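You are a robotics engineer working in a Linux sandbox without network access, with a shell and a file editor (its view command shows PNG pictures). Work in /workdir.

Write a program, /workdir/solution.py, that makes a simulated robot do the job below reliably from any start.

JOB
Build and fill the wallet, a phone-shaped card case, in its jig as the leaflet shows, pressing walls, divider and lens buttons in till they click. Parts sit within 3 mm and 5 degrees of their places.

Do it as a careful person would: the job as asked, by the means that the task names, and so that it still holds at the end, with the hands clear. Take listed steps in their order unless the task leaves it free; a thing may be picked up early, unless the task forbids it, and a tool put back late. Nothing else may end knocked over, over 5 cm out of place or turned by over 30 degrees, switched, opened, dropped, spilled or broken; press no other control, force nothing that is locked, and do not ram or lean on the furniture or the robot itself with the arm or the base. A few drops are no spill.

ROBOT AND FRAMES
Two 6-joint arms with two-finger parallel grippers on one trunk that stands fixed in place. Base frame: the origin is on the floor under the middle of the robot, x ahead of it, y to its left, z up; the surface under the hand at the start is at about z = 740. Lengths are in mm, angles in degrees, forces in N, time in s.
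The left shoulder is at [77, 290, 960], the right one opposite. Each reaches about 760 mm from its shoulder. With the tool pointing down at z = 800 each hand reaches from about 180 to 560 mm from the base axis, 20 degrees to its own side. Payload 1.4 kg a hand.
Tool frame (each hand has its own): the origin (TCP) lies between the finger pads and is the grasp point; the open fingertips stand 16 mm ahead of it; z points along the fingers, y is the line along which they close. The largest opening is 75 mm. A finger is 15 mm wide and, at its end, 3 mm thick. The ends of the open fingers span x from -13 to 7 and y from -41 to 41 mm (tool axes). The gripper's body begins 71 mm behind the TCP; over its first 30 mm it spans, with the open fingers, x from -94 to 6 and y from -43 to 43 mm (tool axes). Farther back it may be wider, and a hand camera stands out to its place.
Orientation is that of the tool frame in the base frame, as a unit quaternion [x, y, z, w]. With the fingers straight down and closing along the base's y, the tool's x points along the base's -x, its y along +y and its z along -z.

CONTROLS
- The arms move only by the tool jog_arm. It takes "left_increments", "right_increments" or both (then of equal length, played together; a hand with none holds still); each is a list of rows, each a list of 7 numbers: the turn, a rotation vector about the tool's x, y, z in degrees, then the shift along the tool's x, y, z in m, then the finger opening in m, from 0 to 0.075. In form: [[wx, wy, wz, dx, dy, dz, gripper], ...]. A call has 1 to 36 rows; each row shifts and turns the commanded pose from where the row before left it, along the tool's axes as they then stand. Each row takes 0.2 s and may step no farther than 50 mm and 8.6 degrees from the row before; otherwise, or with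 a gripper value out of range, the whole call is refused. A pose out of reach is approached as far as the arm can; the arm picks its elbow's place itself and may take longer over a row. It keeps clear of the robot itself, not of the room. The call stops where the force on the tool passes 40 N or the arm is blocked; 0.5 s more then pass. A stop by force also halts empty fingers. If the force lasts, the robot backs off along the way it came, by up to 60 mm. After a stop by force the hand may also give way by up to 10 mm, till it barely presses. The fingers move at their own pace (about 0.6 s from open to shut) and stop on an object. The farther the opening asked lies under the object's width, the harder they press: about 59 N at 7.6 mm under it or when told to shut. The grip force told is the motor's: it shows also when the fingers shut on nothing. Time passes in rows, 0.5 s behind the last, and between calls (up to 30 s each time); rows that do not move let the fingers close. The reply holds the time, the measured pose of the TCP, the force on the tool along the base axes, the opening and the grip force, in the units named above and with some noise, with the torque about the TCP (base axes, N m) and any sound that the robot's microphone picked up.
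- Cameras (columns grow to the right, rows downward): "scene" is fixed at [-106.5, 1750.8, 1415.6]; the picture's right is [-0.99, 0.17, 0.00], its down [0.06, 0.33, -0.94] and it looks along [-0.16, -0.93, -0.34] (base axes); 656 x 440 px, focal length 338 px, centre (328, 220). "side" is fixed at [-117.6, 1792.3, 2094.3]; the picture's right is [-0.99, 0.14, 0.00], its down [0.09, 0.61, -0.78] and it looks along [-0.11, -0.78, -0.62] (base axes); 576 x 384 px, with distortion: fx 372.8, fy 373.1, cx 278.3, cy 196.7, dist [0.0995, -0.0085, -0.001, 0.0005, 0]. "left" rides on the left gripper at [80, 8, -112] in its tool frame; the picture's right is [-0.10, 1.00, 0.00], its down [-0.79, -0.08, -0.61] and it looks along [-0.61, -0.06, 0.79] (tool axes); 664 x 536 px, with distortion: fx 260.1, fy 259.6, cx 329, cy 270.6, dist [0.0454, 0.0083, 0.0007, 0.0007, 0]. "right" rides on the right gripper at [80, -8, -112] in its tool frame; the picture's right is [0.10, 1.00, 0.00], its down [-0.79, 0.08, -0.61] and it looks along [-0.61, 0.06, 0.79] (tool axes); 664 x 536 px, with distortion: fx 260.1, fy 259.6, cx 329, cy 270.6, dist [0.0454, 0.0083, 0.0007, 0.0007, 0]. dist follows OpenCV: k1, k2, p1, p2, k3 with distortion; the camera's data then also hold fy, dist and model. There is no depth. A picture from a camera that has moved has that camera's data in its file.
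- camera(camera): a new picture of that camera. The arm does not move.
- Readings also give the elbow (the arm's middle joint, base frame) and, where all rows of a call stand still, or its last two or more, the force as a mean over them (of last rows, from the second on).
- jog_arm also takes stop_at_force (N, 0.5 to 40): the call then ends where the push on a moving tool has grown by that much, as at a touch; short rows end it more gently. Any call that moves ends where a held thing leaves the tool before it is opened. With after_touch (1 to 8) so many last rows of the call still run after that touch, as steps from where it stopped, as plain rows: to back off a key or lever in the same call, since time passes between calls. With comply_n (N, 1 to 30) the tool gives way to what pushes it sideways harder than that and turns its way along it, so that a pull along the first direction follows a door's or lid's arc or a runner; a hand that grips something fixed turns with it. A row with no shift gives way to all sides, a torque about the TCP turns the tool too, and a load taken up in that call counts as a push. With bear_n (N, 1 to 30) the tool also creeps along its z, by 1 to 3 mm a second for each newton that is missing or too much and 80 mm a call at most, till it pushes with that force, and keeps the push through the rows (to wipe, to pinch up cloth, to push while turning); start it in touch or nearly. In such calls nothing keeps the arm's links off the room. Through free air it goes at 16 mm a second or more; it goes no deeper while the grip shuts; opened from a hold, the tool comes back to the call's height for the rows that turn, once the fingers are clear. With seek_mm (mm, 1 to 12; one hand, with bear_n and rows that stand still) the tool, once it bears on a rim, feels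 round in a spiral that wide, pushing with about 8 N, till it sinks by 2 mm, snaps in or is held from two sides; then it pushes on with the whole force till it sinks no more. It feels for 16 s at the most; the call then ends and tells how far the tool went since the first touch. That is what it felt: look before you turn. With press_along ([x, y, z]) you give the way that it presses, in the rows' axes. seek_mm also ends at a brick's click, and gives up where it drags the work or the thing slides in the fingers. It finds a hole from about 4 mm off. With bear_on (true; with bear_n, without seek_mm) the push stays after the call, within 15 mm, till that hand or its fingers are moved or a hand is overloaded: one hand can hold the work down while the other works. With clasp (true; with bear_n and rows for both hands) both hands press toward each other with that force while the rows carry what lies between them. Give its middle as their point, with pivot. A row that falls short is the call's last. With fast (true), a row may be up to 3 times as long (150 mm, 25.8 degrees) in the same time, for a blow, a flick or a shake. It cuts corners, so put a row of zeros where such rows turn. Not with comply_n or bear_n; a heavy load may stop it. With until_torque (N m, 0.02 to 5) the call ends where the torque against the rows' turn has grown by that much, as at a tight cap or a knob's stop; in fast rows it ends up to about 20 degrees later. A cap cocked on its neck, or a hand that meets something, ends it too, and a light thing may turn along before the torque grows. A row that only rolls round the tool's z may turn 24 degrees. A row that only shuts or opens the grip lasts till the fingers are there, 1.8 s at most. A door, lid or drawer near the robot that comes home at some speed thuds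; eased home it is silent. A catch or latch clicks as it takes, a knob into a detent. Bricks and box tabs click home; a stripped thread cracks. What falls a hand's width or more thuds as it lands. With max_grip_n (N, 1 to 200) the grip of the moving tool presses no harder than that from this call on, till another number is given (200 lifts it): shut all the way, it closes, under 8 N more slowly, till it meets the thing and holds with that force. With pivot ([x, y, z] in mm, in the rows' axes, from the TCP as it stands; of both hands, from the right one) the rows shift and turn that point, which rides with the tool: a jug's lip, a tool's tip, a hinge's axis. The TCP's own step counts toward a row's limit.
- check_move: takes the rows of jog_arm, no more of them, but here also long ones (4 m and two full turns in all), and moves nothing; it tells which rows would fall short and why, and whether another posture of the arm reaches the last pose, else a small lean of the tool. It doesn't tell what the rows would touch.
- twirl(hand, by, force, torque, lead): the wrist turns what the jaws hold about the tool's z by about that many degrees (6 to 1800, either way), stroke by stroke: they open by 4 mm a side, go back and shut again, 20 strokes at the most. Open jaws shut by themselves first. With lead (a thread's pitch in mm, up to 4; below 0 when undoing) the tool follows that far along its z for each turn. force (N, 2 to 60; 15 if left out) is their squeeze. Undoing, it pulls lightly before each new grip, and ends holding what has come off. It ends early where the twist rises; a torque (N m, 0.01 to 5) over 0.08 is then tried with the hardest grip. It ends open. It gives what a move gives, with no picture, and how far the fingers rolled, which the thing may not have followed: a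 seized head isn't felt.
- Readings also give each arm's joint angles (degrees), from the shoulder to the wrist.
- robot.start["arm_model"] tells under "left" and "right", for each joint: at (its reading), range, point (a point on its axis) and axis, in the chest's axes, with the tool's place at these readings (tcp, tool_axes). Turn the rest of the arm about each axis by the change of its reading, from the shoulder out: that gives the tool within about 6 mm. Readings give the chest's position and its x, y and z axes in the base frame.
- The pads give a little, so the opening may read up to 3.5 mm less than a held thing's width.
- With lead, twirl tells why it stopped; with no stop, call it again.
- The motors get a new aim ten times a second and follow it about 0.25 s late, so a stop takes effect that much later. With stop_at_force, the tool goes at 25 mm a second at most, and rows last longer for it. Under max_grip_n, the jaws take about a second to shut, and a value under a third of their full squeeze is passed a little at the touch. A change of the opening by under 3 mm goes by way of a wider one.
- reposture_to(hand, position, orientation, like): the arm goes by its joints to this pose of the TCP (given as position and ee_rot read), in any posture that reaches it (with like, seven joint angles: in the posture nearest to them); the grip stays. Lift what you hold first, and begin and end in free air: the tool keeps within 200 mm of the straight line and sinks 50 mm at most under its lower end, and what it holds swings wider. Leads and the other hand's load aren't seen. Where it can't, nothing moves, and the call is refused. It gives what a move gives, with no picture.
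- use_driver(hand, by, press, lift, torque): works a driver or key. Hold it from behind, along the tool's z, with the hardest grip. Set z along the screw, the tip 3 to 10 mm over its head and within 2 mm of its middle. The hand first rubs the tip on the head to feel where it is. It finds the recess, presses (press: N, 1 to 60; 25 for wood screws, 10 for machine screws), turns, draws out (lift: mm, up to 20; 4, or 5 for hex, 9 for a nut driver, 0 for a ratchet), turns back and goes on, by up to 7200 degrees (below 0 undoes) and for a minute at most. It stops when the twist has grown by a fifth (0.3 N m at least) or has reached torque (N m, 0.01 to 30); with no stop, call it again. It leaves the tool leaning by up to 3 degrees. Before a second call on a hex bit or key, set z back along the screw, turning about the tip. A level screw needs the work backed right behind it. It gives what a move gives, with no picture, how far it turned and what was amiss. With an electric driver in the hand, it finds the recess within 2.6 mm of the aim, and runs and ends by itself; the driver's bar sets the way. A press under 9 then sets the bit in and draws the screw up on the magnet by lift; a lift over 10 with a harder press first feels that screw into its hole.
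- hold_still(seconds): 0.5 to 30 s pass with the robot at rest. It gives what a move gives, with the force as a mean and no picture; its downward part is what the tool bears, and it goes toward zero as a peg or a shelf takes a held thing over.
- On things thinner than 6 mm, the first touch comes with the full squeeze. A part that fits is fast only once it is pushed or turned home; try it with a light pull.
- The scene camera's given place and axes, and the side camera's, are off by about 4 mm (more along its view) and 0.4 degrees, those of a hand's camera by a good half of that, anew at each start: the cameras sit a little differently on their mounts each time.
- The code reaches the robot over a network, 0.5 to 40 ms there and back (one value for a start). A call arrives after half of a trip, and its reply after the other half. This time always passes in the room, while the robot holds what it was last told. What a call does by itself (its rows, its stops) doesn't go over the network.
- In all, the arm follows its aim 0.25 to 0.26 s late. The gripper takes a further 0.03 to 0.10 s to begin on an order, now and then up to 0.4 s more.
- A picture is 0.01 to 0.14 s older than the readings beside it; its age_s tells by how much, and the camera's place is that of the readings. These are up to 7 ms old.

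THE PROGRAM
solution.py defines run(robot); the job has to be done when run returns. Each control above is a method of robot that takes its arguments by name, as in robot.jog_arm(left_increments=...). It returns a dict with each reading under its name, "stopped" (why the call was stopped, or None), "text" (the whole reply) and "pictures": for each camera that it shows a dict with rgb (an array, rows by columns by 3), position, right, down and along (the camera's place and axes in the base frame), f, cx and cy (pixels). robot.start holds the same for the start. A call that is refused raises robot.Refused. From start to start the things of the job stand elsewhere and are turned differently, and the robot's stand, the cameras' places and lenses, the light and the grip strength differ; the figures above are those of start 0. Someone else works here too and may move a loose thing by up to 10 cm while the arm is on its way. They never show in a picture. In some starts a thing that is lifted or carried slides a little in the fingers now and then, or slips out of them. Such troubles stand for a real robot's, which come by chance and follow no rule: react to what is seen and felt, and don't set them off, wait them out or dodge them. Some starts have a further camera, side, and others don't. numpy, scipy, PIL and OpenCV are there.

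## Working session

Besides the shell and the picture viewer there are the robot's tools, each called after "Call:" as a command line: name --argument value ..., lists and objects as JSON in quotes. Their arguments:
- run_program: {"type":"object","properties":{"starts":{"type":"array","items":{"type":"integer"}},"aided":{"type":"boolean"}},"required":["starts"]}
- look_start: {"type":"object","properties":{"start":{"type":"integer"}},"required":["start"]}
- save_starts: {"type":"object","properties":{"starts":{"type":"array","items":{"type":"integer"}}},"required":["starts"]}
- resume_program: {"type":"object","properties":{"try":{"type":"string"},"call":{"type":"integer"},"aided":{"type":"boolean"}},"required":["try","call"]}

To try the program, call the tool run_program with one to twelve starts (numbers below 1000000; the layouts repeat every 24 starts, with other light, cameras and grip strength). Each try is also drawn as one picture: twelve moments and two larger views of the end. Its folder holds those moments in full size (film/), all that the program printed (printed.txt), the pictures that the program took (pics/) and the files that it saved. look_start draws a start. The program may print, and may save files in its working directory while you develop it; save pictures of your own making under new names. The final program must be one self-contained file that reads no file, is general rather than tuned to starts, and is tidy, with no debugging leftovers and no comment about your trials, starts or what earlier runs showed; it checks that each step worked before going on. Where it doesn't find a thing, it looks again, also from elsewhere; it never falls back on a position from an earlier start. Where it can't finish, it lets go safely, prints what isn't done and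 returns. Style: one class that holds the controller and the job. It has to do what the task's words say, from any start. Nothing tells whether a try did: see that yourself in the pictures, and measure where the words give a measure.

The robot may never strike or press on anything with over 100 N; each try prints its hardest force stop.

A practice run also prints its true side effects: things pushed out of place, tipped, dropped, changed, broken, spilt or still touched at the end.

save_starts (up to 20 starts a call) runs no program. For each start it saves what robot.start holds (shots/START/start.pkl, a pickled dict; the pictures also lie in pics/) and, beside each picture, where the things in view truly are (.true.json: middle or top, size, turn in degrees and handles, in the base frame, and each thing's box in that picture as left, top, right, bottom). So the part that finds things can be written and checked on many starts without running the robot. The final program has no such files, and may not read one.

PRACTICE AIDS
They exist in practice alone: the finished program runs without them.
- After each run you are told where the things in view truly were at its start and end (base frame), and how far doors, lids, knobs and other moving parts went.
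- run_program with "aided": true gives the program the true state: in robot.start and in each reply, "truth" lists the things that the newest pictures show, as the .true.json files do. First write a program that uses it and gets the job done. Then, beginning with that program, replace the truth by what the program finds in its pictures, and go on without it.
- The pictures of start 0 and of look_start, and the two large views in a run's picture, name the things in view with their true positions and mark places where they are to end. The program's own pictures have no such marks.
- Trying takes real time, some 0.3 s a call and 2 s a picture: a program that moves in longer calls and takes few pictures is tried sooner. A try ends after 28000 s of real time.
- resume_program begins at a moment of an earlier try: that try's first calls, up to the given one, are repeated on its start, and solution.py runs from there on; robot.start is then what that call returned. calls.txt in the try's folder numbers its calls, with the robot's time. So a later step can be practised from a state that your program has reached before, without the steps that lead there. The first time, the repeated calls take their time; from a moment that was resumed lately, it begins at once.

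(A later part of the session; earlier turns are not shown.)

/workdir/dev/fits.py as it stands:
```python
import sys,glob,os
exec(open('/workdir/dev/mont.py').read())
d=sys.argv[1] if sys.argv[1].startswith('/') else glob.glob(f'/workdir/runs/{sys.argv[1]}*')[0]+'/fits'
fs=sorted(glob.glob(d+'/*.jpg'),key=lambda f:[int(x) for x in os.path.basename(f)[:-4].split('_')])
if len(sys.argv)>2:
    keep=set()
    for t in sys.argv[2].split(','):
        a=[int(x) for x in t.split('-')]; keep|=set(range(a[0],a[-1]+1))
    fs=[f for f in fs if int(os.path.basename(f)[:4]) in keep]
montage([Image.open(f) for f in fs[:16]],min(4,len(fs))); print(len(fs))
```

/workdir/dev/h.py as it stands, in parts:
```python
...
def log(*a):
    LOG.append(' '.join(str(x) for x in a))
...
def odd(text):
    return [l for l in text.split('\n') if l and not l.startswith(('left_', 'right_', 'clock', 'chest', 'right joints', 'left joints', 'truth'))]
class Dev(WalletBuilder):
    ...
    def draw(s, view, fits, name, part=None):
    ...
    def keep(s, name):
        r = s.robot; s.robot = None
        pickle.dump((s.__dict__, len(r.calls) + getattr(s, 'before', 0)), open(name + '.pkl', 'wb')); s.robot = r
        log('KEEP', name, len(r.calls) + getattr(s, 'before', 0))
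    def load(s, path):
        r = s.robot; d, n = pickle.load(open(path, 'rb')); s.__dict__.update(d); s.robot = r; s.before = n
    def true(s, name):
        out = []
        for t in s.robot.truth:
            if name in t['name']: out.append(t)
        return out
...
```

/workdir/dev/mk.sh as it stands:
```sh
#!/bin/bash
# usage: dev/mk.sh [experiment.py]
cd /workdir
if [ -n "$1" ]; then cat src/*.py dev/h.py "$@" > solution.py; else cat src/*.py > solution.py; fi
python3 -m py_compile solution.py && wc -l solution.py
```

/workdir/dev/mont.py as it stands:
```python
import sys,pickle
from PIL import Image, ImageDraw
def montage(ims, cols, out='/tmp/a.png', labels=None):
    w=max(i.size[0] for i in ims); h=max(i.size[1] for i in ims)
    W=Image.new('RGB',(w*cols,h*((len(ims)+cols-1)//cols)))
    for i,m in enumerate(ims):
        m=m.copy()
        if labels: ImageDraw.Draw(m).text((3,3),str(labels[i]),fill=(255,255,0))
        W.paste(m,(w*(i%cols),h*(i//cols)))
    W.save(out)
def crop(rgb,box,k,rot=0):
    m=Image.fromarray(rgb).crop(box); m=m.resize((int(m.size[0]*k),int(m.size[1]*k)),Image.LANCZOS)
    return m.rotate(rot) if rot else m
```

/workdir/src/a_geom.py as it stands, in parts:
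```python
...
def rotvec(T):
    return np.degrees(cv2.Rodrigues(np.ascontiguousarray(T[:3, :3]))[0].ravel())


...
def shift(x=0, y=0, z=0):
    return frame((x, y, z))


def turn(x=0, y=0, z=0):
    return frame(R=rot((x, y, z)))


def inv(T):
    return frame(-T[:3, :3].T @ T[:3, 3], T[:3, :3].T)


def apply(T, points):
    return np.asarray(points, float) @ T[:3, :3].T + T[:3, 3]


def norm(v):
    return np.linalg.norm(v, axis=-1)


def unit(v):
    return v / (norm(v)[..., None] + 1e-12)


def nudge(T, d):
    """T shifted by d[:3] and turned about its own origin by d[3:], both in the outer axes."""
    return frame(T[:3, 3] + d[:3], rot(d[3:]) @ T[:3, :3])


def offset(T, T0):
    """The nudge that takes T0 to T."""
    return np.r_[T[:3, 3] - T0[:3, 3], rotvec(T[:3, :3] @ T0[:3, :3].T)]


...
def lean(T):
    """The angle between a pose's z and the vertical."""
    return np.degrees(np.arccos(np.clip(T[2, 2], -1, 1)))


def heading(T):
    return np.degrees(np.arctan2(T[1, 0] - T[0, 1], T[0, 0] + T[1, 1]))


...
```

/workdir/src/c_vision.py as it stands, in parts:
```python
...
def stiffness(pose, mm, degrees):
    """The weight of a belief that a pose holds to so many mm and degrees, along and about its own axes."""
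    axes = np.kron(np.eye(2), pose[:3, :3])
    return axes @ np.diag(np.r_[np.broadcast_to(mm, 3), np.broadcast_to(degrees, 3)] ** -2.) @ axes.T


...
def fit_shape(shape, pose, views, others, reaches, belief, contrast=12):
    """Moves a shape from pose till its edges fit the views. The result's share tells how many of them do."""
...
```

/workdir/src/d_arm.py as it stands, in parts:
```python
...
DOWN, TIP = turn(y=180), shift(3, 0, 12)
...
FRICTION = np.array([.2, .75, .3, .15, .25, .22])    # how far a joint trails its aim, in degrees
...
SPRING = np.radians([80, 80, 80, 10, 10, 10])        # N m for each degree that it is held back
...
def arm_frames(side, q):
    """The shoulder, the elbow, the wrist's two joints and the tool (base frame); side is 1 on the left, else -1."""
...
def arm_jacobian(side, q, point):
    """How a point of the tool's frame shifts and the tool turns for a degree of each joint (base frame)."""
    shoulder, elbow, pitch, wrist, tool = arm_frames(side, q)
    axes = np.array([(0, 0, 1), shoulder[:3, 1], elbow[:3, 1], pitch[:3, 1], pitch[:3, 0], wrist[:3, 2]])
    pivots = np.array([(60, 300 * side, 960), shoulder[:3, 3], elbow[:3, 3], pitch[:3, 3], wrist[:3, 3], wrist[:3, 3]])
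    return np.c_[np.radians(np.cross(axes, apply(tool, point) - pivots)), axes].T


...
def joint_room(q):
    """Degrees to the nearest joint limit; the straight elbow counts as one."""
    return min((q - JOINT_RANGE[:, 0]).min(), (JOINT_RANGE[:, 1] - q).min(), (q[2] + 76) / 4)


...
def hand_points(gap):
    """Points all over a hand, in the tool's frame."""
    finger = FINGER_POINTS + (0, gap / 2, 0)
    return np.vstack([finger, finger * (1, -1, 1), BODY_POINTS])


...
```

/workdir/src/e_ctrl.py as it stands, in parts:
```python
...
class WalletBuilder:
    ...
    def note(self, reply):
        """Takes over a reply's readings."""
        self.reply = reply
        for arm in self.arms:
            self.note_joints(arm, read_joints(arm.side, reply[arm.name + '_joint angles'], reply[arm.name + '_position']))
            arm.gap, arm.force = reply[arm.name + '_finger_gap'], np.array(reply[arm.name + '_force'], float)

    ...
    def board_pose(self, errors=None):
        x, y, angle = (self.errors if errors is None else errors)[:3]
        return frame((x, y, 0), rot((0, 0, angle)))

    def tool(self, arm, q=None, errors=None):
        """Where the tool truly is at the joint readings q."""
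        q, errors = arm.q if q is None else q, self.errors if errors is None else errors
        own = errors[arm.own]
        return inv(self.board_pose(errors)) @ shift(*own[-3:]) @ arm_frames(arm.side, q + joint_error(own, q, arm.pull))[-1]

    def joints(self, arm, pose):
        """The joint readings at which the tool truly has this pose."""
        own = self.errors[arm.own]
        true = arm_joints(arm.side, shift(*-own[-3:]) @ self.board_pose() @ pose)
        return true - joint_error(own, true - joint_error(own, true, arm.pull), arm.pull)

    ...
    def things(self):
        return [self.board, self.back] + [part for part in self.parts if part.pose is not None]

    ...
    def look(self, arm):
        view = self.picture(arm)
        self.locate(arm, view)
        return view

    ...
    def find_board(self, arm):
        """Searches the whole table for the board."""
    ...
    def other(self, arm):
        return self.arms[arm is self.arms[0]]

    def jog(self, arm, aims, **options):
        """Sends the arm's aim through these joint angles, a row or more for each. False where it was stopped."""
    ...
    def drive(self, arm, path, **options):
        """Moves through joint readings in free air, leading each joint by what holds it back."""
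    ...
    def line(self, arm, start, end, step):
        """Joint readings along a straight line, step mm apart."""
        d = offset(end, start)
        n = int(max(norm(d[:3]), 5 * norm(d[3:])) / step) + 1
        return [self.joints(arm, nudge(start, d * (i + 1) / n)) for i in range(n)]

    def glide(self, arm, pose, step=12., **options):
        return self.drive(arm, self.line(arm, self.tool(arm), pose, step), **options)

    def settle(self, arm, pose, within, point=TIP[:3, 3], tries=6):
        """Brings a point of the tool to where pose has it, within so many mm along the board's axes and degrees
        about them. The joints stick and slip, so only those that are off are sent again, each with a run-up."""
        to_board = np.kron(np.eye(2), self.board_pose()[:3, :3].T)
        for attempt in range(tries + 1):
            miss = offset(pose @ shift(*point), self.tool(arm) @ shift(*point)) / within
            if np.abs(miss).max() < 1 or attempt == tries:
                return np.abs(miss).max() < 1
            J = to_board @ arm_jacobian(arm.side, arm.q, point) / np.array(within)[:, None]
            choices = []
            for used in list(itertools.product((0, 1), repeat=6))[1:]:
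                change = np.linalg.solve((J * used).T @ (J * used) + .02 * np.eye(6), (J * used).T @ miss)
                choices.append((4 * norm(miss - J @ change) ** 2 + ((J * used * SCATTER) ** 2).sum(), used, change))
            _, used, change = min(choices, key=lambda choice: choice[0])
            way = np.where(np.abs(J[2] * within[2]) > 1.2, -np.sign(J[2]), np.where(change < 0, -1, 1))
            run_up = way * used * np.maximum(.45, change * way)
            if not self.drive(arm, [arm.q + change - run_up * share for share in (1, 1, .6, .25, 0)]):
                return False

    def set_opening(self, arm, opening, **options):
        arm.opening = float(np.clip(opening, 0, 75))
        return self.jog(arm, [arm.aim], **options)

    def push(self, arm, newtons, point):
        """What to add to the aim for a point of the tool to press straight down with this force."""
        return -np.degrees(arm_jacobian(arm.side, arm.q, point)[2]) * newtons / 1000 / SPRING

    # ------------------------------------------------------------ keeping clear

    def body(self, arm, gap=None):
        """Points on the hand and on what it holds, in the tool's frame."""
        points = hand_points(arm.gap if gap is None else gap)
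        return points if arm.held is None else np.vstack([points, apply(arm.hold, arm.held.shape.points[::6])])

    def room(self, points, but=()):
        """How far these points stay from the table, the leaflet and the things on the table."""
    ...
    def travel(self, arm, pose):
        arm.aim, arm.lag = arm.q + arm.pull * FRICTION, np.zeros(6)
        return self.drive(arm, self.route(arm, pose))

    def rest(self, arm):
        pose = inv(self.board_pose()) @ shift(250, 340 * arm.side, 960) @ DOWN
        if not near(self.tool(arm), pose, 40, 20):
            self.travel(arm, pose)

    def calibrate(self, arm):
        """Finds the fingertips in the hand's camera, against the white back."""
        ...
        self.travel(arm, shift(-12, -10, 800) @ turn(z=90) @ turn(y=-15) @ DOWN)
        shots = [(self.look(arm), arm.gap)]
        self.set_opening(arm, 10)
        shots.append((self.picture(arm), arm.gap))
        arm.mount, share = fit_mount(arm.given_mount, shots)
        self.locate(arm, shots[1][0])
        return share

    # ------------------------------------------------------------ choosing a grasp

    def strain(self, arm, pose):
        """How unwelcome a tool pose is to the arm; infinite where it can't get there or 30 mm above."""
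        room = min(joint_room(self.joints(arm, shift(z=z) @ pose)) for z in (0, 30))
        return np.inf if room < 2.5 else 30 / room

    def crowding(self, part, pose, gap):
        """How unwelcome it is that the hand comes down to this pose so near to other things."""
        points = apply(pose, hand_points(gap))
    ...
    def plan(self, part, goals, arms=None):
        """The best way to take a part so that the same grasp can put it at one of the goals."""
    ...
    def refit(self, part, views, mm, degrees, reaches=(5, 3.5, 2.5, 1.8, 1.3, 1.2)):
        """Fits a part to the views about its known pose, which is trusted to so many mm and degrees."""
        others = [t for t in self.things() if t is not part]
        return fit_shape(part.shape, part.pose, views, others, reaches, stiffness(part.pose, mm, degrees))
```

```bash
cd /workdir
python3 - <<'E'
import re
p='/workdir/src/d_arm.py'; s=open(p).read()
s+='''

def meets_trunk(side, q):
    points = apply(arm_frames(side, q)[-1], hand_points(40))
    return ((points[:, 0] < 163) & (points[:, 2] < 853)).any() or q[1] < -30 or -side * q[0] > 80
'''
open(p,'w').write(s)
p='/workdir/src/e_ctrl.py'; s=open(p).read()
a=s.index('    def settle('); b=s.index('    def set_opening')
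s=s[:a]+'''    def settle(self, arm, pose, within, point=TIP[:3, 3], tries=6):
        """Brings a point of the tool to where pose has it, within so many mm along the board's axes and degrees
        about them. The joints stick and slip, so they are rocked to rest, in the way that moves that point least."""
        swing = (FRICTION + .25) * np.array(list(itertools.product((-1, 1), repeat=6)))
        swing = swing[norm((swing - .7 * np.sign(swing) * FRICTION) @ arm_jacobian(arm.side, arm.q, point).T * (1, 1, 2, 1, 1, 1)).argmin()]
        for attempt in range(tries + 1):
            good = (np.abs(offset(pose @ shift(*point), self.tool(arm) @ shift(*point))) < within).all()
            if good or attempt == tries:
                return good
            arm.pull = np.zeros(6)
            goal = self.joints(arm, pose)
            rocking = [swing * size * (-1) ** (i // 2) for i, size in enumerate(np.linspace(1.4, .5, 8))]
            if not self.jog(arm, [goal + arm.lag + d for d in rocking + [0]]):
                return False
            arm.lag = arm.lag + (goal - arm.q) / min(attempt + 1.3, 3)

'''+s[b:]
s=s.replace('''        room = min(joint_room(self.joints(arm, shift(z=z) @ pose)) for z in (0, 30))
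        return np.inf if room < 2.5 else 30 / room
''','''        low, high = (self.joints(arm, shift(z=z) @ pose) for z in (0, 30))
        room = min(joint_room(low), joint_room(high))
        return np.inf if room < 2.5 or meets_trunk(arm.side, low) else 30 / room
''')
s=s.replace('''    # ------------------------------------------------------------ choosing a grasp
''','''    def inspect(self, point, distance, arms=None, unlike=()):
        """Looks at a point from about this far, as steeply as the arms can and from elsewhere than the views unlike."""
        options = []
        for arm, angle, tilt, aside in itertools.product(arms or self.arms, range(0, 181, 30), range(-15, 61, 15), (-.4, 0, .4)):
            spot = apply(arm.mount, distance * unit(np.array((aside, -.42, 1))))
            pose = shift(*point) @ turn(z=angle) @ turn(y=-tilt) @ DOWN @ shift(*-spot)
            sight = unit((pose @ arm.mount)[:3, 3] - point)
            cost = 12 * (1 - sight[2]) + abs(aside) + np.abs(self.joints(arm, pose) - arm.q).max() / 100
            cost += sum(6 * max(0, 1 - norm(sight - unit(view.pose[:3, 3] - point)) / .6) for view in unlike)
            options.append((cost + self.strain(arm, pose), arm, pose))
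        for cost, arm, pose in sorted(options, key=lambda option: option[0]):
            points = apply(pose, self.body(arm))
            if cost < np.inf and points[:, 2].min() > 780 and self.room(points) >= 15:
                self.rest(self.other(arm))
                self.travel(arm, pose)
                return self.look(arm)
        return self.inspect(point, distance * 1.2, arms, unlike) if distance < 450 else None

    # ------------------------------------------------------------ choosing a grasp
''')
open(p,'w').write(s)
E
cat > dev/e11.py <<'E'
def startup(w):
    L, R = w.arms
    for a in w.arms:
        a.opening = 0; w.travel(a, inv(w.board_pose()) @ shift(300, 200 * a.side, 980) @ DOWN)
    w.find_board(R); w.look(L)
    for a in w.arms:
        w.rest(w.other(a)); log('calib', w.calibrate(a), offset(a.mount, a.given_mount)); a.opening = 0
def from_truth(w, part, name, nth=0):
    ts = {tuple(t['centre']): t for t in w.robot.start['truth'] if name in t['name']}
    t = list(ts.values())[nth]
    c = apply(inv(w.board_pose()), t['centre']); yaw = t['yaw'] - heading(w.board_pose()) + (90 if t['size'][1] > t['size'][0] else 0)
    views = [w.inspect(c, 180)]; views.append(w.inspect(c, 180, unlike=views))
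    mid = (part.shape.lo + part.shape.hi) / 2; best = None
    for flip in (0, 180) if part.kind == 'end' else (0,):
        for tx, ty in ((1, 0), (-1, 0), (0, 1), (0, -1)):
            P = shift(*c) @ turn(z=yaw + flip) @ turn(tx * t['tilt'], ty * t['tilt']) @ shift(*-mid)
            f = fit_shape(part.shape, P, views, [x for x in w.things() if x is not part], (6, 4, 3, 2, 1.5, 1.2, 1.2), stiffness(P, 4, 8))
            if best is None or f.share > best.share: best = f
    part.pose = best.pose; log('FOUND', part.name, 'share %.2f' % best.share, apply(best.pose, mid) - c, lean(best.pose), t['tilt'])
    for v in views: w.draw(v, [best], part.name, part)
    return views
def take(w, part, views, grip=40):
    o = w.plan(part, [part.seat] + ([part.seat @ turn(z=180)] if part.kind == 'strip' else [])); a = o.arm; w.rest(w.other(a)); part.seat = o.goal
    log('PLAN', part.name, a.name, o.width, o.opening, round(o.cost, 1), 'hold', o.hold[:3, 3], rotvec(o.hold), w.joints(a, o.pick), w.joints(a, o.goal @ inv(o.hold)))
    a.opening = o.opening; w.travel(a, shift(z=15) @ o.pick)
    v = w.look(a); part.pose = w.refit(part, [v] + views, 2, 3).pose; part.pose = w.refit(part, [v], .7, .5).pose
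    pick = part.pose @ inv(o.hold)
    w.glide(a, shift(z=3) @ pick, 5); w.look(a); w.settle(a, pick, np.array((1.2, 1.2, .7, 1.5, 1.5, 1.5)))
    hold = inv(w.tool(a)) @ part.pose
    w.set_opening(a, 0, max_grip_n=grip)
    a.held, a.hold = part, o.hold; log('   hold vs plan', offset(hold, o.hold)); a.hold = nudge(o.hold, offset(hold, o.hold) * (1, 0, 1, 0, 1, 0))
    return a
def inhand(w, a, mm=(1, .5, 1), deg=(1, 1, 1)):
    part = a.held; part.pose = w.tool(a) @ a.hold; v = w.look(a); part.pose = w.tool(a) @ a.hold
    part.pose = w.refit(part, [v], mm, deg).pose; a.hold = inv(w.tool(a)) @ part.pose
def still(w, a, n=2, **o):
    down = w.tool(a)[:3, :3].T @ (0, 0, -1.)
    w.jog(a, [a.aim] * n, press_along=down.tolist(), **o); log('   at', offset(w.tool(a) @ a.hold, a.held.seat))
def experiment(robot):
    w = Dev(robot); startup(w); w.keep('k0')
    for i, name, nth in ((4, 'divider', 0), (5, 'long wall', 0)):
        part = w.parts[i]; views = from_truth(w, part, name, nth)
        a = take(w, part, views); w.glide(a, shift(z=20) @ w.tool(a)); inhand(w, a)
        w.travel(a, shift(z=12) @ part.seat @ inv(a.hold)); inhand(w, a)
        w.glide(a, shift(z=6) @ part.seat @ inv(a.hold), 4); inhand(w, a)
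        w.settle(a, shift(z=5) @ part.seat @ inv(a.hold), np.array((.7, .7, 1, 1, 1, .5)), a.hold[:3, 3]); inhand(w, a); w.keep('k%d' % i)
        still(w, a, bear_n=20, seek_mm=4); inhand(w, a)
        w.jog(a, [a.aim - w.push(a, a.force[2], a.hold[:3, 3])] * 2); inhand(w, a)
        w.set_opening(a, a.gap + 6); a.held = None; a.aim = a.q; w.glide(a, shift(z=25) @ w.tool(a)); v = w.look(a); part.pose = w.refit(part, [v], (2, 2, 1), (3, 3, 3)).pose; log('TRUE', w.true(name))
E
dev/mk.sh dev/e11.py
```

```text
1068 solution.py
```

Call:
run_program --starts '[3]' --aided true

```text
start 3: the program ran to its end; ended at 152 s after 74 calls; force stops 0; side effects: none; picture: runs/013_start3/film.png
truly, at the start (base frame, mm): sim pocket insert middle [459.0, -45.0, 759.0], turned 0.0 degrees; red sim card middle [287.0, 10.0, 756.0], turned -90.0 degrees; green sim card middle [287.0, -45.0, 756.0], turned -90.0 degrees; orange eject pin middle [287.0, -103.0, 757.0], turned -90.0 degrees; yellow travel card middle [283.0, -295.0, 756.0], turned -90.0 degrees; purple travel card middle [363.0, -295.0, 756.0], turned -90.0 degrees; blue wallet cover middle [455.0, -248.0, 761.0], turned -90.0 degrees; long wall strip middle [229.0, 49.0, 751.0], turned -175.0 degrees; long wall strip middle [407.0, 278.0, 751.0], turned -54.0 degrees; white end wall middle [465.0, 31.0, 753.0], turned -130.0 degrees; grey end wall middle [229.0, -92.0, 748.0], turned -51.0 degrees; divider strip middle [479.0, 261.0, 753.0], turned 159.0 degrees; black lens button middle [217.0, -207.0, 745.0], turned 160.0 degrees; black lens button middle [347.0, -410.0, 745.0], turned -74.0 degrees; slotted wallet back middle [375.0, -45.0, 751.0], turned -90.0 degrees;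 wallet parts board middle [375.0, -45.0, 748.0], turned -90.0 degrees
truly, at the end (base frame, mm): sim pocket insert middle [459.0, -45.0, 759.0], turned 0.0 degrees; red sim card middle [287.0, 10.0, 756.0], turned -90.0 degrees; green sim card middle [287.0, -45.0, 756.0], turned -90.0 degrees; orange eject pin middle [287.0, -103.0, 757.0], turned -90.0 degrees; yellow travel card middle [283.0, -295.0, 756.0], turned -90.0 degrees; purple travel card middle [363.0, -295.0, 756.0], turned -90.0 degrees; blue wallet cover middle [455.0, -248.0, 761.0], turned -90.0 degrees; long wall strip middle [430.0, -49.0, 751.0], turned -89.0 degrees; long wall strip middle [407.0, 278.0, 751.0], turned -54.0 degrees; white end wall middle [465.0, 30.0, 753.0], turned -130.0 degrees; grey end wall middle [229.0, -92.0, 748.0], turned -50.0 degrees; divider strip middle [380.0, -97.0, 754.0], turned 179.0 degrees; slotted wallet back middle [376.0, -45.0, 751.0], turned -90.0 degrees; wallet parts board middle [375.0, -45.0, 748.0], turned -90.0 degrees; wallet leaflet middle [671.0, -105.0, 873.0], turned -97.0 degrees
calls 74 real 129 s in calls 123 s
```

```bash
cd /workdir && sed -n '/KEEP k0/,$p' runs/013_start3/log.txt | cut -c1-420 | sed 's/  */ /g'; python3 dev/fits.py 013
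```

```text
KEEP k0 14
15 jog r 14 tip [ 294.55 -118.15 949.8 ] F [ 1.2 0.6 -0.2] gap 0.0 38.8 
16 jog l 13 tip [-266.39 95.87 791.43] F [-0.4 -0.1 1.6] gap 0.0 37.4 
17 look l trust 0.92 innov [ 2.96 3.68 1.13 -0.08 -0.59 0.27]
18 jog l 9 tip [-292.23 106.55 809.6 ] F [ 2.5 -1. -0.3] gap 0.0 38.0 
19 look l trust 0.79 innov [ 2.49 -0.52 0.78 -0.05 -0.01 -0.33]
FOUND divider share 0.95 [ 2.98 0.93 -0.11] 0.5518031881959684 0
PLAN divider left 4.4 15.4 5.9 hold [ 3.87 -0. 18.63] [179.61 -0. -11.77] [ -1.4 44.29 1.68 -50.15 4.81 70.06] [-47.73 61.21 -31.4 -36.18 3.63 47.77]
20 jog l 23 tip [-305.84 103.71 771.21] F [-0.3 0. 0.8] gap 15.0 0.1 
21 look l trust 0.74 innov [ 1.74 0.55 1.98 0.13 -0.14 0.11]
 refit divider share 0.94 n 229 moved [-0.05 0.03 -0.01 -0.23 0.03 -0.03] to seat [-337.14 103.99 -2.33 0.03 -0.38 68.53]
 refit divider share 0.96 n 70 moved [-0.07 0.08 0.14 0.04 0.12 -0.05] to seat [-337.21 104.07 -2.19 0.13 -0.29 68.48]
22 jog l 4 tip [-305.58 103.95 760.72] F [-0.4 -0.8 1.1] gap 15.0 0.1 
23 look l trust 0.80 innov [ 0.13 -0.13 0.32 -0.07 0.03 0.12]
24 jog l 9 tip [-306.42 102.9 757.87] F [ 1.4 -0.8 -0.6] gap 15.0 0.1 
 settle True 1 [-0.19 -1.14 -0.02 -0.08 -0.07 0.02]
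25 jog l 1 {'max_grip_n': 40} tip [-306.7 103.7 758.26] F [ 1.3 -0.5 0.4] gap 2.9 50.0 
 hold vs plan [-0.25 -1.14 0.01 0.05 -0.09 0.01]
26 jog l 3 tip [-306.36 104.59 777.74] F [-2.7 0.1 -1.3] gap 2.9 50.5 
27 look l trust 0.75 innov [-1.17 -0.75 -0.8 -0.22 0.11 0.13]
 refit divider share 0.97 n 29 moved [ 0.22 -0. -0.14 -0. 0.13 -0.12] to seat [-338.54 103.95 16.73 0.34 0. 68.48]
28 jog l 17 tip [ 32.58 -2.14 772.7 ] F [-0.6 -0.2 0.9] gap 2.9 50.5 
29 look l trust 0.76 innov [-3.05 0.67 -2.92 0.46 0.74 -0.14]
 refit divider share 0.91 n 18 moved [ 0.22 0.03 0. 0.07 0.22 -0.1 ] to seat [-1.27 -1.39 9.58 0.4 0.98 -0.41]
30 jog l 3 tip [ 30.29 -0.1 765.06] F [ 0.3 -1.8 0.5] gap 2.9 50.2 
31 look l trust 0.78 innov [-1.33 1.39 0.16 0.05 0.04 0.16]
 refit divider share 0.92 n 18 moved [ 0.03 0.05 -0.04 0.06 0.15 -0.18] to seat [-1.71 1.4 4.98 0.24 0.36 0. ]
32 jog l 9 tip [ 29.33 0.32 766.84] F [-2.1 2.2 -0.8] gap 2.9 50.4 
33 jog l 9 tip [ 27.92 -0.62 762.95] F [-2.4 2.4 0.5] gap 2.9 49.7 
34 jog l 9 tip [ 31.76 2.26 767. ] F [-0.2 -0.6 0.1] gap 2.9 50.3 
35 jog l 9 tip [ 32.71 0.56 764.84] F [ 4.4 -4.5 -0.9] gap 2.9 50.2 
36 jog l 9 tip [ 31.45 0.39 765.71] F [ 1.3 -2. 0.2] gap 2.9 50.1 
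37 jog l 9 tip [ 31.42 0.1 766.36] F [ 2.4 -1.6 -0.2] gap 2.9 50.2 
 settle False 6 [ 0.81 0.2 1.12 0.03 -0.15 -0.01]
38 look l trust 0.73 innov [-0.15 0.64 -0.63 0.03 -0. 0.16]
 refit divider share 0.92 n 18 moved [-0.01 0.05 -0.04 0.04 0.08 0.01] to seat [ 0.66 0.89 5.45 0.11 -0.07 0.15]
KEEP k4 38
39 jog l 2 {'press_along': [0.12571841227200137, 0.009783779131517529, 0.9920177208506471], 'bear_n': 20, 'seek_mm': 4} tip [ 39.75 3.32 756.21] F [ 2.8 -1.7 10.6] gap 2.9 50.4 the left tool went since the first touch: [1.3, -2.7, -1.9]
 at [ 9.45 3.7 -4.04 2.09 -2.81 -0.09]
40 look l trust 0.65 innov [-2.2 2.14 2.07 0.06 -0.08 0.12]
 refit divider share 0.89 n 25 moved [-0.1 0.11 -0.2 0.06 0.03 -0.08] to seat [ 7.16 5.97 -2.16 2.22 -2.87 -0.06]
41 jog l 2 tip [ 41.7 4.71 761.27] F [ 1.6 -1.3 -0.1] gap 2.9 49.5 
42 look l trust 0.66 innov [-0.86 -0.63 -2.08 -0.14 0.23 -0.09]
 refit divider share 0.88 n 28 moved [ 0.01 -0.02 -0.14 -0.03 0.09 0.12] to seat [10.6 4.62 -1.39 2.64 -3.82 0.31]
43 jog l 1 tip [ 44.42 4.06 758.92] F [ 0.3 -0.1 -0.7] gap 9.6 0.1 
44 jog l 4 tip [ 44.46 5. 786.95] F [ 1.7 -0.8 -1. ] gap 9.6 0.1 
45 look l trust 0.73 innov [ 1.85 -0.96 -0.58 0.14 0.04 -0.05]
 refit divider share 0.24 n 14 moved [ 2.28 -0.81 0.03 0.79 0.77 -4.55] to seat [12.88 3.81 -1.35 3.28 -3.15 -4.29]
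TRUE [{'name': 'divider strip', 'centre': [379.0, -91.0, 754.0], 'size': [4.0, 63.0, 8.0], 'yaw': -180.0, 'tilt': 90, 'foot_top_z': [751.0, 758.0]}]
46 jog l 14 tip [-124.79 -115.11 793.78] F [-0.2 -1.1 0.9] gap 9.6 0.0 
47 look l trust 0.72 innov [-1.16 -0.52 -2.71 -0.38 0.52 -0.06]
48 jog l 9 tip [ -91.58 -121.1 810.42] F [ 1.2 -0.8 -1.5] gap 9.6 0.0 
49 look l trust 0.77 innov [-1.86 -0.72 -1.03 -0.24 0.51 0.18]
FOUND far long wall share 0.85 [-1.77 -0.91 2.43] 8.095892565831358 8
50 jog l 18 tip [-383.72 -122.22 947.65] F [ 0.8 -0.4 -0.9] gap 9.6 0.1 
PLAN far long wall right 4.4 15.4 5.2 hold [ 2.13 0. 18.63] [179.61 -0. 11.77] [ 58.58 43.35 4.79 -50.62 0.95 -53.46] [ 43.62 58.89 -23.63 -30.99 -5.05 46.36]
51 jog r 17 tip [ -95.31 -142.98 775.1 ] F [ 0.6 -0.8 0.3] gap 15.0 0.1 
52 look r trust 0.73 innov [ 1.48 -0.34 -2.97 -0.01 -0.59 0.01]
 refit far long wall share 0.71 n 208 moved [ 0.41 -0.68 -0.15 0.64 -2.85 -0.45] to seat [ -94.09 -174.44 -2.8 7.28 5.75 -85.19]
 refit far long wall share 0.70 n 60 moved [-0.24 -0.76 0.14 -0. 0.02 -0.06] to seat [ -94.33 -175.2 -2.65 7.27 5.76 -85.25]
53 jog r 5 tip [ -93.65 -141.98 759.93] F [-0.2 -1.8 0.6] gap 15.0 0.0 
54 look r trust 0.70 innov [ 0.43 -0.58 -0.6 -0.16 -0.07 -0.03]
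55 jog r 9 tip [ -93.8 -141.09 757.07] F [-1.4 0.4 0. ] gap 15.0 0.0 
 settle True 1 [ 0.6 0.79 -0.29 -0.21 -0.05 -0.22]
56 jog r 1 {'max_grip_n': 40} tip [ -94.21 -140.88 757.35] F [ 1.3 2.3 -0.1] gap 3.4 50.1 
 hold vs plan [ 0.72 0.66 -0.32 -0.03 -0.22 -0.22]
57 jog r 3 tip [ -94.94 -139.87 778.91] F [ 0. 0.1 -1.3] gap 3.4 50.2 
58 look r trust 0.75 innov [-0.53 -1.86 -0.51 -0.02 -0.09 0.21]
 refit far long wall share 0.65 n 26 moved [ 0.11 -0.41 0.23 -0.13 0.09 -0.13] to seat [ -95.24 -176.17 18.92 7.34 5.88 -85.37]
59 jog r 22 tip [ -2.78 33.8 771.9 ] F [0.7 1.1 0.4] gap 3.4 49.6 
60 look r trust 0.73 innov [-0.17 -0.65 0.64 0.06 0.08 -0.04]
 refit far long wall share 0.91 n 19 moved [ 0.92 0.08 -0.01 -0.04 0.05 -0.17] to seat [-1.01 -0.95 13.13 0.23 0.36 -0.14]
61 jog r 3 tip [ -1.94 33.41 766.93] F [-2.8 -3.2 1. ] gap 3.4 50.0 
62 look r trust 0.72 innov [-0. -0.15 -0. 0. -0.01 0.01]
 refit far long wall share 0.85 n 17 moved [ 0.06 0.04 -0. -0.02 0. -0.01] to seat [ 0.09 -0.84 7.53 -0.12 0.02 -0.27]
63 jog r 9 tip [ -2.79 34.49 766.81] F [-1.9 -1.8 0.4] gap 3.4 49.6 
64 jog r 9 tip [ -1.35 35.46 765.67] F [-1.2 -1.4 -0.5] gap 3.4 50.0 
65 jog r 9 tip [ -1.79 34.8 764.35] F [1.7 1.8 0.8] gap 3.4 50.3 
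66 jog r 9 tip [ -1.57 34.01 764.35] F [0.7 1.2 1. ] gap 3.4 49.8 
 settle True 4 [ 0.49 -0.06 -0.04 -0.02 -0.24 0.13]
67 look r trust 0.77 innov [-0.12 -0.04 -0.14 -0.02 -0.01 0.04]
 refit far long wall share 0.82 n 17 moved [ 0.05 -0.01 0. 0. 0. -0. ] to seat [ 0.43 -0.11 4.83 -0.03 -0.24 0.17]
KEEP k5 67
68 jog r 2 {'press_along': [-0.13743934525500098, 0.0018018666769603407, 0.9905085459764369], 'bear_n': 20, 'seek_mm': 4} tip [ -0.83 35.99 761.25] F [-3.5 -0.6 10. ] gap 3.4 50.4 the right tool went since the first touch: [0.4, -0.2, -0.4]
 at [1.24 2.09 1.86 1.53 0.18 0.71]
69 look r trust 0.74 innov [-0.27 -0.75 1.92 0.03 -0.08 0.07]
 refit far long wall share 0.89 n 23 moved [ 0.96 0.07 0.12 -0.03 0.02 -0.05] to seat [1.93 1.42 3.9 1.52 0.12 0.73]
70 jog r 2 tip [ 0.44 36.13 765.61] F [0.9 2.1 1.9] gap 3.4 49.9 
71 look r trust 0.74 innov [-0.96 -0.7 -1.6 -0.14 0.14 0.07]
 refit far long wall share 0.95 n 25 moved [-0.36 -0.03 0.11 -0.01 -0.05 0.02] to seat [ 2.18 1.58 4.86 1.69 -0.21 0.73]
72 jog r 1 tip [ 0.25 38.04 764.74] F [ 1.5 2.7 -0.8] gap 8.8 0.2 
73 jog r 4 tip [ 1.73 38.42 785.32] F [ 0.7 1.5 -1. ] gap 8.8 0.1 
74 look r trust 0.78 innov [-0.09 -0.13 -0.94 -0.03 -0.02 0.03]
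 refit far long wall share 0.77 n 39 moved [ 0.01 0.57 0.01 -0.18 -0.02 -0.79] to seat [ 2.19 2.15 4.86 1.5 -0.23 -0.06]
TRUE [{'name': 'long wall strip', 'centre': [430.0, -49.0, 751.0], 'size': [109.0, 4.0, 10.0], 'yaw': -89.0, 'tilt': 90, 'foot_top_z': [749.0, 753.0]}, {'name': 'long wall strip', 'centre': [407.0, 278.0, 751.0], 'size': [109.0, 4.0, 10.0], 'yaw': -54.0, 'tilt': 8, 'foot_top_z': [738.0, 764.0]}]
20
```

View /tmp/a.png

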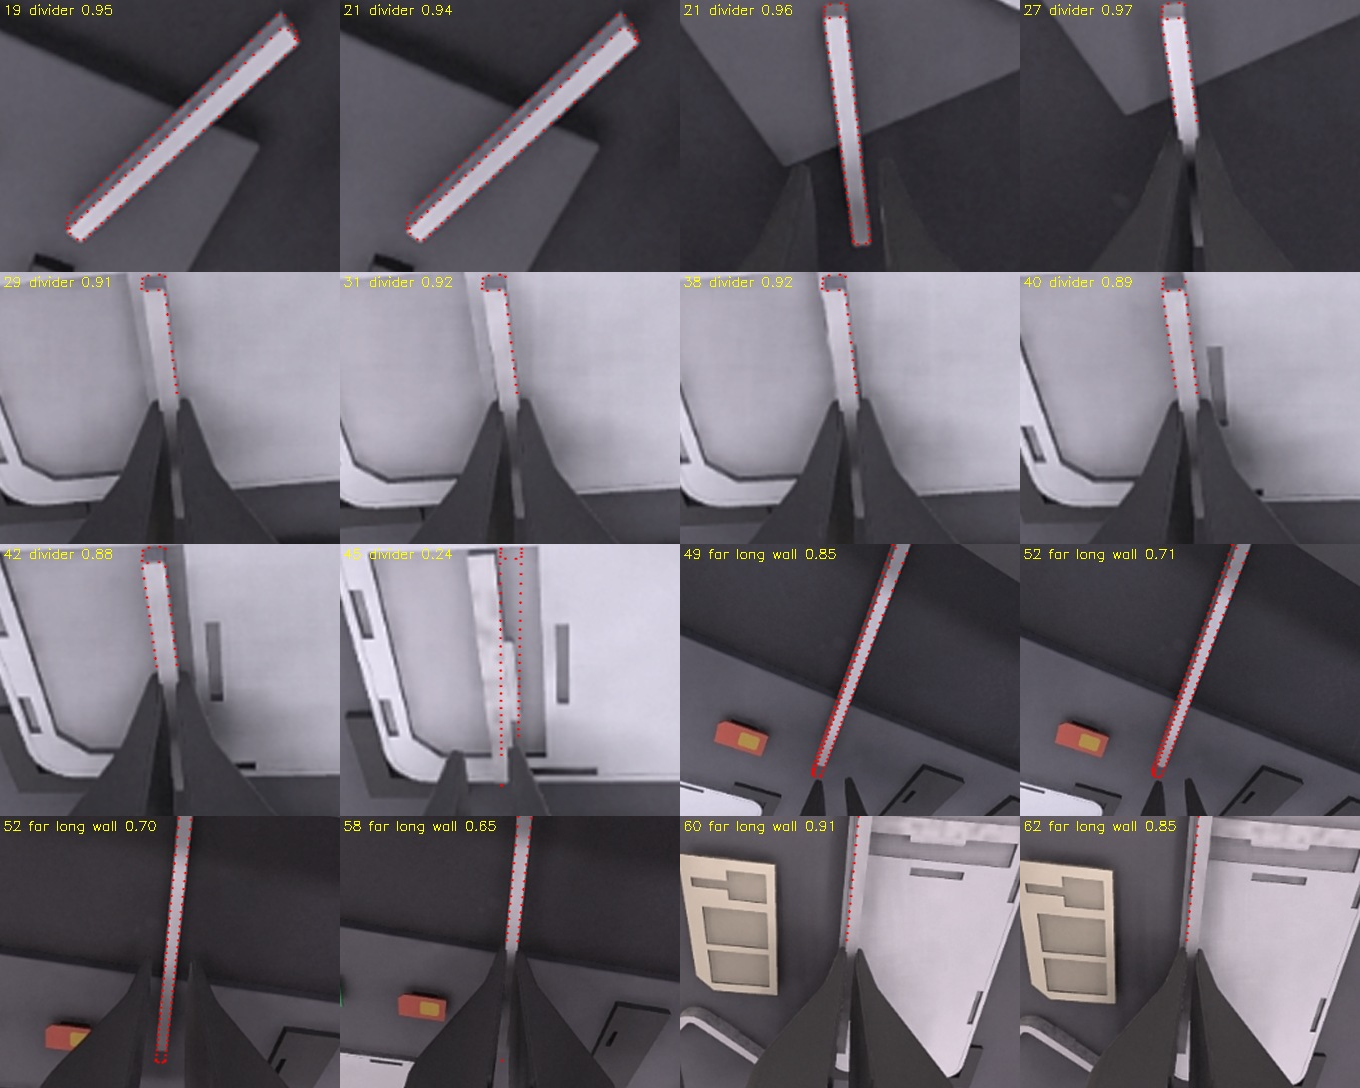

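```bash
cd /workdir
python3 - <<'E'
p='/workdir/src/e_ctrl.py'; s=open(p).read()
a=s.index('    def push('); b=s.index('    # ------------------------------------------------------------ keeping clear')
s=s[:a]+'''    def push(self, arm, force, point, torque=(0, 0, 0)):
        """What to add to the aim for a point of the tool to push with this force (N) and torque (N mm)."""
        J = np.kron(np.eye(2), self.board_pose()[:3, :3].T) @ arm_jacobian(arm.side, arm.q, point)
        return (np.degrees(force @ J[:3]) + torque @ J[3:]) / 1000 / SPRING

'''+s[b:]
open(p,'w').write(s)
E
cat > dev/e12.py <<'E'
def rel(w, a):
    return offset(inv(a.held.seat) @ w.tool(a) @ a.hold, np.eye(4))
def experiment(robot):
    w = Dev(robot); w.load('/workdir/runs/013_start3/k4.pkl'); a = w.arms[0]; part = a.held; P = a.hold[:3, 3]; S = part.seat
    def say(tag, look=False):
        if look: w.look(a)
        log('>>', tag, 'L' if look else ' ', rel(w, a), 'F', S[:3, :3].T @ w.board_pose()[:3, :3].T @ a.force, odd(w.reply['text']))
    for F, pitch, x, y in ((2, 0, 0, 1.8), (2, 3, -1.5, 1.8), (4, 3, -1.5, 1.8)):
        at = lambda z: S @ shift(x, y, z) @ turn(y=pitch) @ inv(a.hold)
        w.settle(a, at(5), np.array((.8, .8, 1, 1, 1, .5)), P, tries=3); say('hover', True)
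        w.drive(a, w.line(a, w.tool(a), at(2), 1.5)); say('down')
        base = a.aim
        for f in np.arange(0, 4.1, .4):
            w.jog(a, [base + w.push(a, S[:3, :3] @ (0, -f, -F), P)] * 2); say('F%d f%.1f' % (F, f), round(f / .4) % 3 == 0)
            if rel(w, a)[1] < -2.5: break
        say('end', True); log('TRUE', w.true('divider'))
        w.jog(a, [base]); w.glide(a, shift(z=6) @ w.tool(a), 3)
E
dev/mk.sh dev/e12.py
```

```text
1037 solution.py
```

Call:
resume_program --try "013_start3" --call 38 --aided true

```text
start 3: the program ran to its end; ended at 68 s after 0 calls; force stops 0; side effects: wl divider is still touched; picture: runs/014_start3/film.png
truly, at the start (base frame, mm): sim pocket insert middle [459.0, -45.0, 759.0], turned 0.0 degrees; red sim card middle [287.0, 10.0, 756.0], turned -90.0 degrees; green sim card middle [287.0, -45.0, 756.0], turned -90.0 degrees; orange eject pin middle [287.0, -103.0, 757.0], turned -90.0 degrees; yellow travel card middle [283.0, -295.0, 756.0], turned -90.0 degrees; purple travel card middle [363.0, -295.0, 756.0], turned -90.0 degrees; blue wallet cover middle [455.0, -248.0, 761.0], turned -90.0 degrees; long wall strip middle [229.0, 49.0, 751.0], turned -175.0 degrees; long wall strip middle [407.0, 278.0, 751.0], turned -54.0 degrees; white end wall middle [465.0, 31.0, 753.0], turned -130.0 degrees; grey end wall middle [229.0, -92.0, 748.0], turned -51.0 degrees; divider strip middle [479.0, 261.0, 753.0], turned 159.0 degrees; black lens button middle [217.0, -207.0, 745.0], turned 160.0 degrees; black lens button middle [347.0, -410.0, 745.0], turned -74.0 degrees; slotted wallet back middle [375.0, -45.0, 751.0], turned -90.0 degrees; wallet parts board middle [375.0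, -45.0, 748.0], turned -90.0 degrees
truly, at the end (base frame, mm): sim pocket insert middle [459.0, -45.0, 759.0], turned 0.0 degrees; red sim card middle [287.0, 10.0, 756.0], turned -90.0 degrees; green sim card middle [287.0, -45.0, 756.0], turned -90.0 degrees; orange eject pin middle [287.0, -103.0, 757.0], turned -90.0 degrees; yellow travel card middle [283.0, -295.0, 756.0], turned -90.0 degrees; purple travel card middle [363.0, -295.0, 756.0], turned -90.0 degrees; blue wallet cover middle [455.0, -248.0, 761.0], turned -90.0 degrees; long wall strip middle [229.0, 49.0, 751.0], turned -175.0 degrees; long wall strip middle [407.0, 278.0, 751.0], turned -54.0 degrees; white end wall middle [465.0, 31.0, 753.0], turned -130.0 degrees; grey end wall middle [229.0, -92.0, 748.0], turned -51.0 degrees; divider strip middle [375.0, -76.0, 762.0], turned 90.0 degrees; black lens button middle [217.0, -207.0, 745.0], turned 160.0 degrees; black lens button middle [347.0, -410.0, 745.0], turned -74.0 degrees; wallet parts board middle [375.0, -45.0, 748.0], turned -90.0 degrees; slotted wallet back middle [375.0, -44.0, 751.0], turned -90.0 degrees
Traceback (most recent call last):
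  File "solution.py", line 1015, in run
    experiment(p)
    ~~~~~~~~~~^^^
  File "solution.py", line 1024, in experiment
    w = Dev(robot); w.load('/workdir/runs/013_start3/k4.pkl'); a = w.arms[0]; part = a.held; P = a.hold[:3, 3]; S = part.seat
  File "solution.py", line 688, in __init__
    arm.mount = arm.given_mount = inv(arm_frames(arm.side, arm.q)[-1]) @ make_view(robot.start['pictures'][arm.name]).read
                                                                                   ~~~~~~~~~~~~~~~~~~~~~~~^^^^^^^^^^
KeyError: 'right'

calls 0 real 0 s in calls 0 s
```

```bash
cd /workdir && d=$(ls -d runs/* | tail -1); echo $d; grep -E '^>>|TRUE|Error|settle' $d/log.txt | cut -c1-200 | sed 's/  */ /g'
```

```text
runs/014_start3
KeyError: 'right'
```

```bash
cd /workdir && cat >> dev/h.py <<'E'
def resumed(robot, path):
    w = Dev.__new__(Dev); w.robot = robot; w.load('/workdir/runs/' + path + '.pkl'); w.note(robot.start); return w
E
sed -i "s|w = Dev(robot); w.load('/workdir/runs/013_start3/k4.pkl')|w = resumed(robot, '013_start3/k4')|" dev/e12.py; dev/mk.sh dev/e12.py
cat > dev/last.sh <<'E'
#!/bin/bash
# usage: dev/last.sh PATTERN [width]
d=$(ls -d /workdir/runs/* | tail -1); echo $d; grep -E "$1" $d/log.txt | sed 's/  */ /g; s/\[ /[/g; s/ \]/]/g' | cut -c1-${2:-200}
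E
chmod +x dev/last.sh
```

```text
1039 solution.py
```

Call:
resume_program --try "013_start3" --call 38 --aided true

```text
start 3: the program ran to its end; ended at 123 s after 60 calls; force stops 0; side effects: wl back is still touched; wl divider is still touched; picture: runs/015_start3/film.png
truly, at the start (base frame, mm): sim pocket insert middle [459.0, -45.0, 759.0], turned 0.0 degrees; red sim card middle [287.0, 10.0, 756.0], turned -90.0 degrees; green sim card middle [287.0, -45.0, 756.0], turned -90.0 degrees; orange eject pin middle [287.0, -103.0, 757.0], turned -90.0 degrees; yellow travel card middle [283.0, -295.0, 756.0], turned -90.0 degrees; purple travel card middle [363.0, -295.0, 756.0], turned -90.0 degrees; blue wallet cover middle [455.0, -248.0, 761.0], turned -90.0 degrees; long wall strip middle [229.0, 49.0, 751.0], turned -175.0 degrees; long wall strip middle [407.0, 278.0, 751.0], turned -54.0 degrees; white end wall middle [465.0, 31.0, 753.0], turned -130.0 degrees; grey end wall middle [229.0, -92.0, 748.0], turned -51.0 degrees; divider strip middle [479.0, 261.0, 753.0], turned 159.0 degrees; black lens button middle [217.0, -207.0, 745.0], turned 160.0 degrees; black lens button middle [347.0, -410.0, 745.0], turned -74.0 degrees; slotted wallet back middle [375.0, -45.0, 751.0], turned -90.0 degrees; wallet parts board middle [375.0, -45.0, 748.0], turned -90.0 degrees
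truly, at the end (base frame, mm): sim pocket insert middle [459.0, -45.0, 759.0], turned 0.0 degrees; red sim card middle [287.0, 10.0, 756.0], turned -90.0 degrees; green sim card middle [287.0, -45.0, 756.0], turned -90.0 degrees; orange eject pin middle [287.0, -102.0, 757.0], turned -90.0 degrees; yellow travel card middle [283.0, -295.0, 756.0], turned -90.0 degrees; purple travel card middle [363.0, -295.0, 756.0], turned -90.0 degrees; blue wallet cover middle [455.0, -248.0, 761.0], turned -90.0 degrees; long wall strip middle [229.0, 49.0, 751.0], turned -175.0 degrees; long wall strip middle [407.0, 279.0, 751.0], turned -54.0 degrees; white end wall middle [465.0, 31.0, 753.0], turned -130.0 degrees; grey end wall middle [229.0, -92.0, 748.0], turned -50.0 degrees; divider strip middle [375.0, -76.0, 760.0], turned 90.0 degrees; black lens button middle [217.0, -207.0, 745.0], turned 160.0 degrees; black lens button middle [347.0, -410.0, 745.0], turned -74.0 degrees; wallet parts board middle [375.0, -45.0, 748.0], turned -90.0 degrees; slotted wallet back middle [375.0, -45.0, 756.0], turned -90.0 degrees
calls 60 real 71 s in calls 70 s
```

```bash
cd /workdir && dev/last.sh '^>>|TRUE|Error|settle'
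```

```text
/workdir/runs/015_start3
 settle True 3 [0.79 0.12 0.93 -0.06 -0.21 0.01]
>> hover L [-0.03 2.57 6.08 0.15 -0.02 -0.06] F [-0.5 1.5 0.4] []
>> down [1.64 0.95 0.91 -0.07 -0.27 -0.06] F [1. -1.8 1.] []
>> F2 f0.0 L [1.36 0.33 -0.06 -0.28 -0.2 -0.06] F [1.3 -1.2 2.1] []
>> F2 f0.4 [1.39 -0.19 -0.04 -0.35 -0.25 -0.03] F [1.4 -1.4 2.7] []
>> F2 f0.8 [1.17 -0.81 -0.22 -0.47 -0.21 0.] F [1.5 -0. 2.6] []
>> F2 f1.2 L [1.63 -0.99 -0.09 -0.55 -0.28 -0.08] F [1.1 -0.8 2.2] []
>> F2 f1.6 [1.52 -1.54 0.24 -0.69 -0.28 -0.06] F [-1. 1.3 2.2] []
>> F2 f2.0 [2.53 -4.89 0.03 -1.53 -0.48 -0.02] F [2.8 -2. 2.] []
>> end L [2.42 -4.18 0.08 -1.4 -0.45 -0.02] F [2.8 -2. 2.] []
TRUE [{'name': 'divider strip', 'centre': [372.0, -71.0, 757.0], 'size': [4.0, 63.0, 8.0], 'yaw': 90.0, 'tilt': 1, 'foot_top_z': [753.0, 761.0]}]
 settle True 2 [0.21 0.41 0.07 0.04 0.09 -0.28]
>> hover L [-1.73 0.36 4.14 -0.32 2.88 -0.31] F [-2.8 2.6 0.5] []
>> down [-1. 2. 3.1 -0.07 2.87 0.11] F [-0.5 0.6 0.2] []
>> F2 f0.0 L [-0.29 -0.14 -0.52 -0.21 2.69 0.23] F [3. -3.9 1.4] []
>> F2 f0.4 [-0.48 -0.37 0.48 -0.25 2.63 0.17] F [1.2 -2.4 -0.2] []
>> F2 f0.8 [-0.72 -0.74 0.52 -0.4 2.75 0.27] F [0.8 0.2 -0.1] []
>> F2 f1.2 L [-0.39 -0.85 0.37 -0.36 2.6 0.24] F [-1.9 1.8 0.3] []
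>> F2 f1.6 [-0.51 -0.99 -0.68 -0.4 2.69 0.25] F [-2. 3.5 0.9] []
>> F2 f2.0 [-0.11 -1.76 -0.46 -0.63 2.61 0.24] F [0.5 0.3 0.5] []
>> F2 f2.4 L [-0.44 -0.99 -0.11 -0.55 2.59 0.26] F [1.9 -1.3 0.1] []
>> F2 f2.8 [-0.54 -0.88 -0.22 -0.51 2.63 0.27] F [-1.7 3.7 2.7] []
>> F2 f3.2 [-0.43 -1.39 -0.41 -0.56 2.59 0.29] F [-0.5 2. 1.2] []
>> F2 f3.6 L [-0.39 -0.93 -0.39 -0.49 2.62 0.28] F [-2.81 5. 1.3] []
>> F2 f4.0 [-0.05 -1.07 -0.48 -0.59 2.65 0.13] F [-1.31 4.3 1.6] []
>> end L [-0.17 -0.85 -0.46 -0.53 2.66 0.17] F [-1.31 4.3 1.6] []
TRUE [{'name': 'divider strip', 'centre': [374.0, -75.0, 756.0], 'size': [4.0, 63.0, 8.0], 'yaw': 91.0, 'tilt': 3, 'foot_top_z': [751.0, 762.0]}]
 settle True 2 [-0.3 0.39 -0.21 -0.25 -0.07 -0.03]
>> hover L [-1.77 -0.69 4.11 -0.32 2.66 -0.06] F [-0.9 0.6 -0.4] []
>> down [-0.96 1.5 0.45 0.09 2.82 0.16] F [0.7 -0.7 0.4] []
>> F4 f0.0 L [-1.19 -0.09 -0.8 -0.16 2.76 0.22] F [-0.9 1.9 3.7] []
>> F4 f0.4 [-1.38 -0.38 -0.8 -0.18 2.75 0.25] F [-0.9 1.7 4.8] []
>> F4 f0.8 [-1.74 -1.02 -0.96 -0.24 2.71 0.24] F [-0.1 0.8 4.9] []
>> F4 f1.2 L [-1.29 -0.53 -0.92 -0.21 2.75 0.2] F [-1.8 2.3 5.7] []
>> F4 f1.6 [-1.08 -1.33 -0.9 -0.33 2.66 0.23] F [-1.3 1.7 5.6] []
>> F4 f2.0 [-0.76 -1.75 -1.16 -0.42 2.59 0.23] F [1.2 -0.6 3.9] ['heard: snap']
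>> F4 f2.4 L [-0.92 -0.95 -1.01 -0.28 2.65 0.22] F [-1.3 3.5 4.5] []
>> F4 f2.8 [-0.72 -1.25 -1.01 -0.32 2.62 0.22] F [-0.6 0.9 4.5] []
>> F4 f3.2 [-0.73 -1.45 -1.02 -0.32 2.59 0.25] F [-1.3 2.7 5.] []
>> F4 f3.6 L [-0.83 -0.93 -1.09 -0.25 2.64 0.16] F [-0.01 3.9 2.9] []
>> F4 f4.0 [-0.92 -1.33 -1.16 -0.24 2.67 0.2] F [0.6 2.1 4.1] []
>> end L [-1. -0.74 -0.99 -0.16 2.73 0.19] F [0.6 2.1 4.1] []
TRUE [{'name': 'divider strip', 'centre': [375.0, -75.0, 756.0], 'size': [4.0, 63.0, 8.0], 'yaw': 91.0, 'tilt': 2, 'foot_top_z': [751.0, 761.0]}]
```

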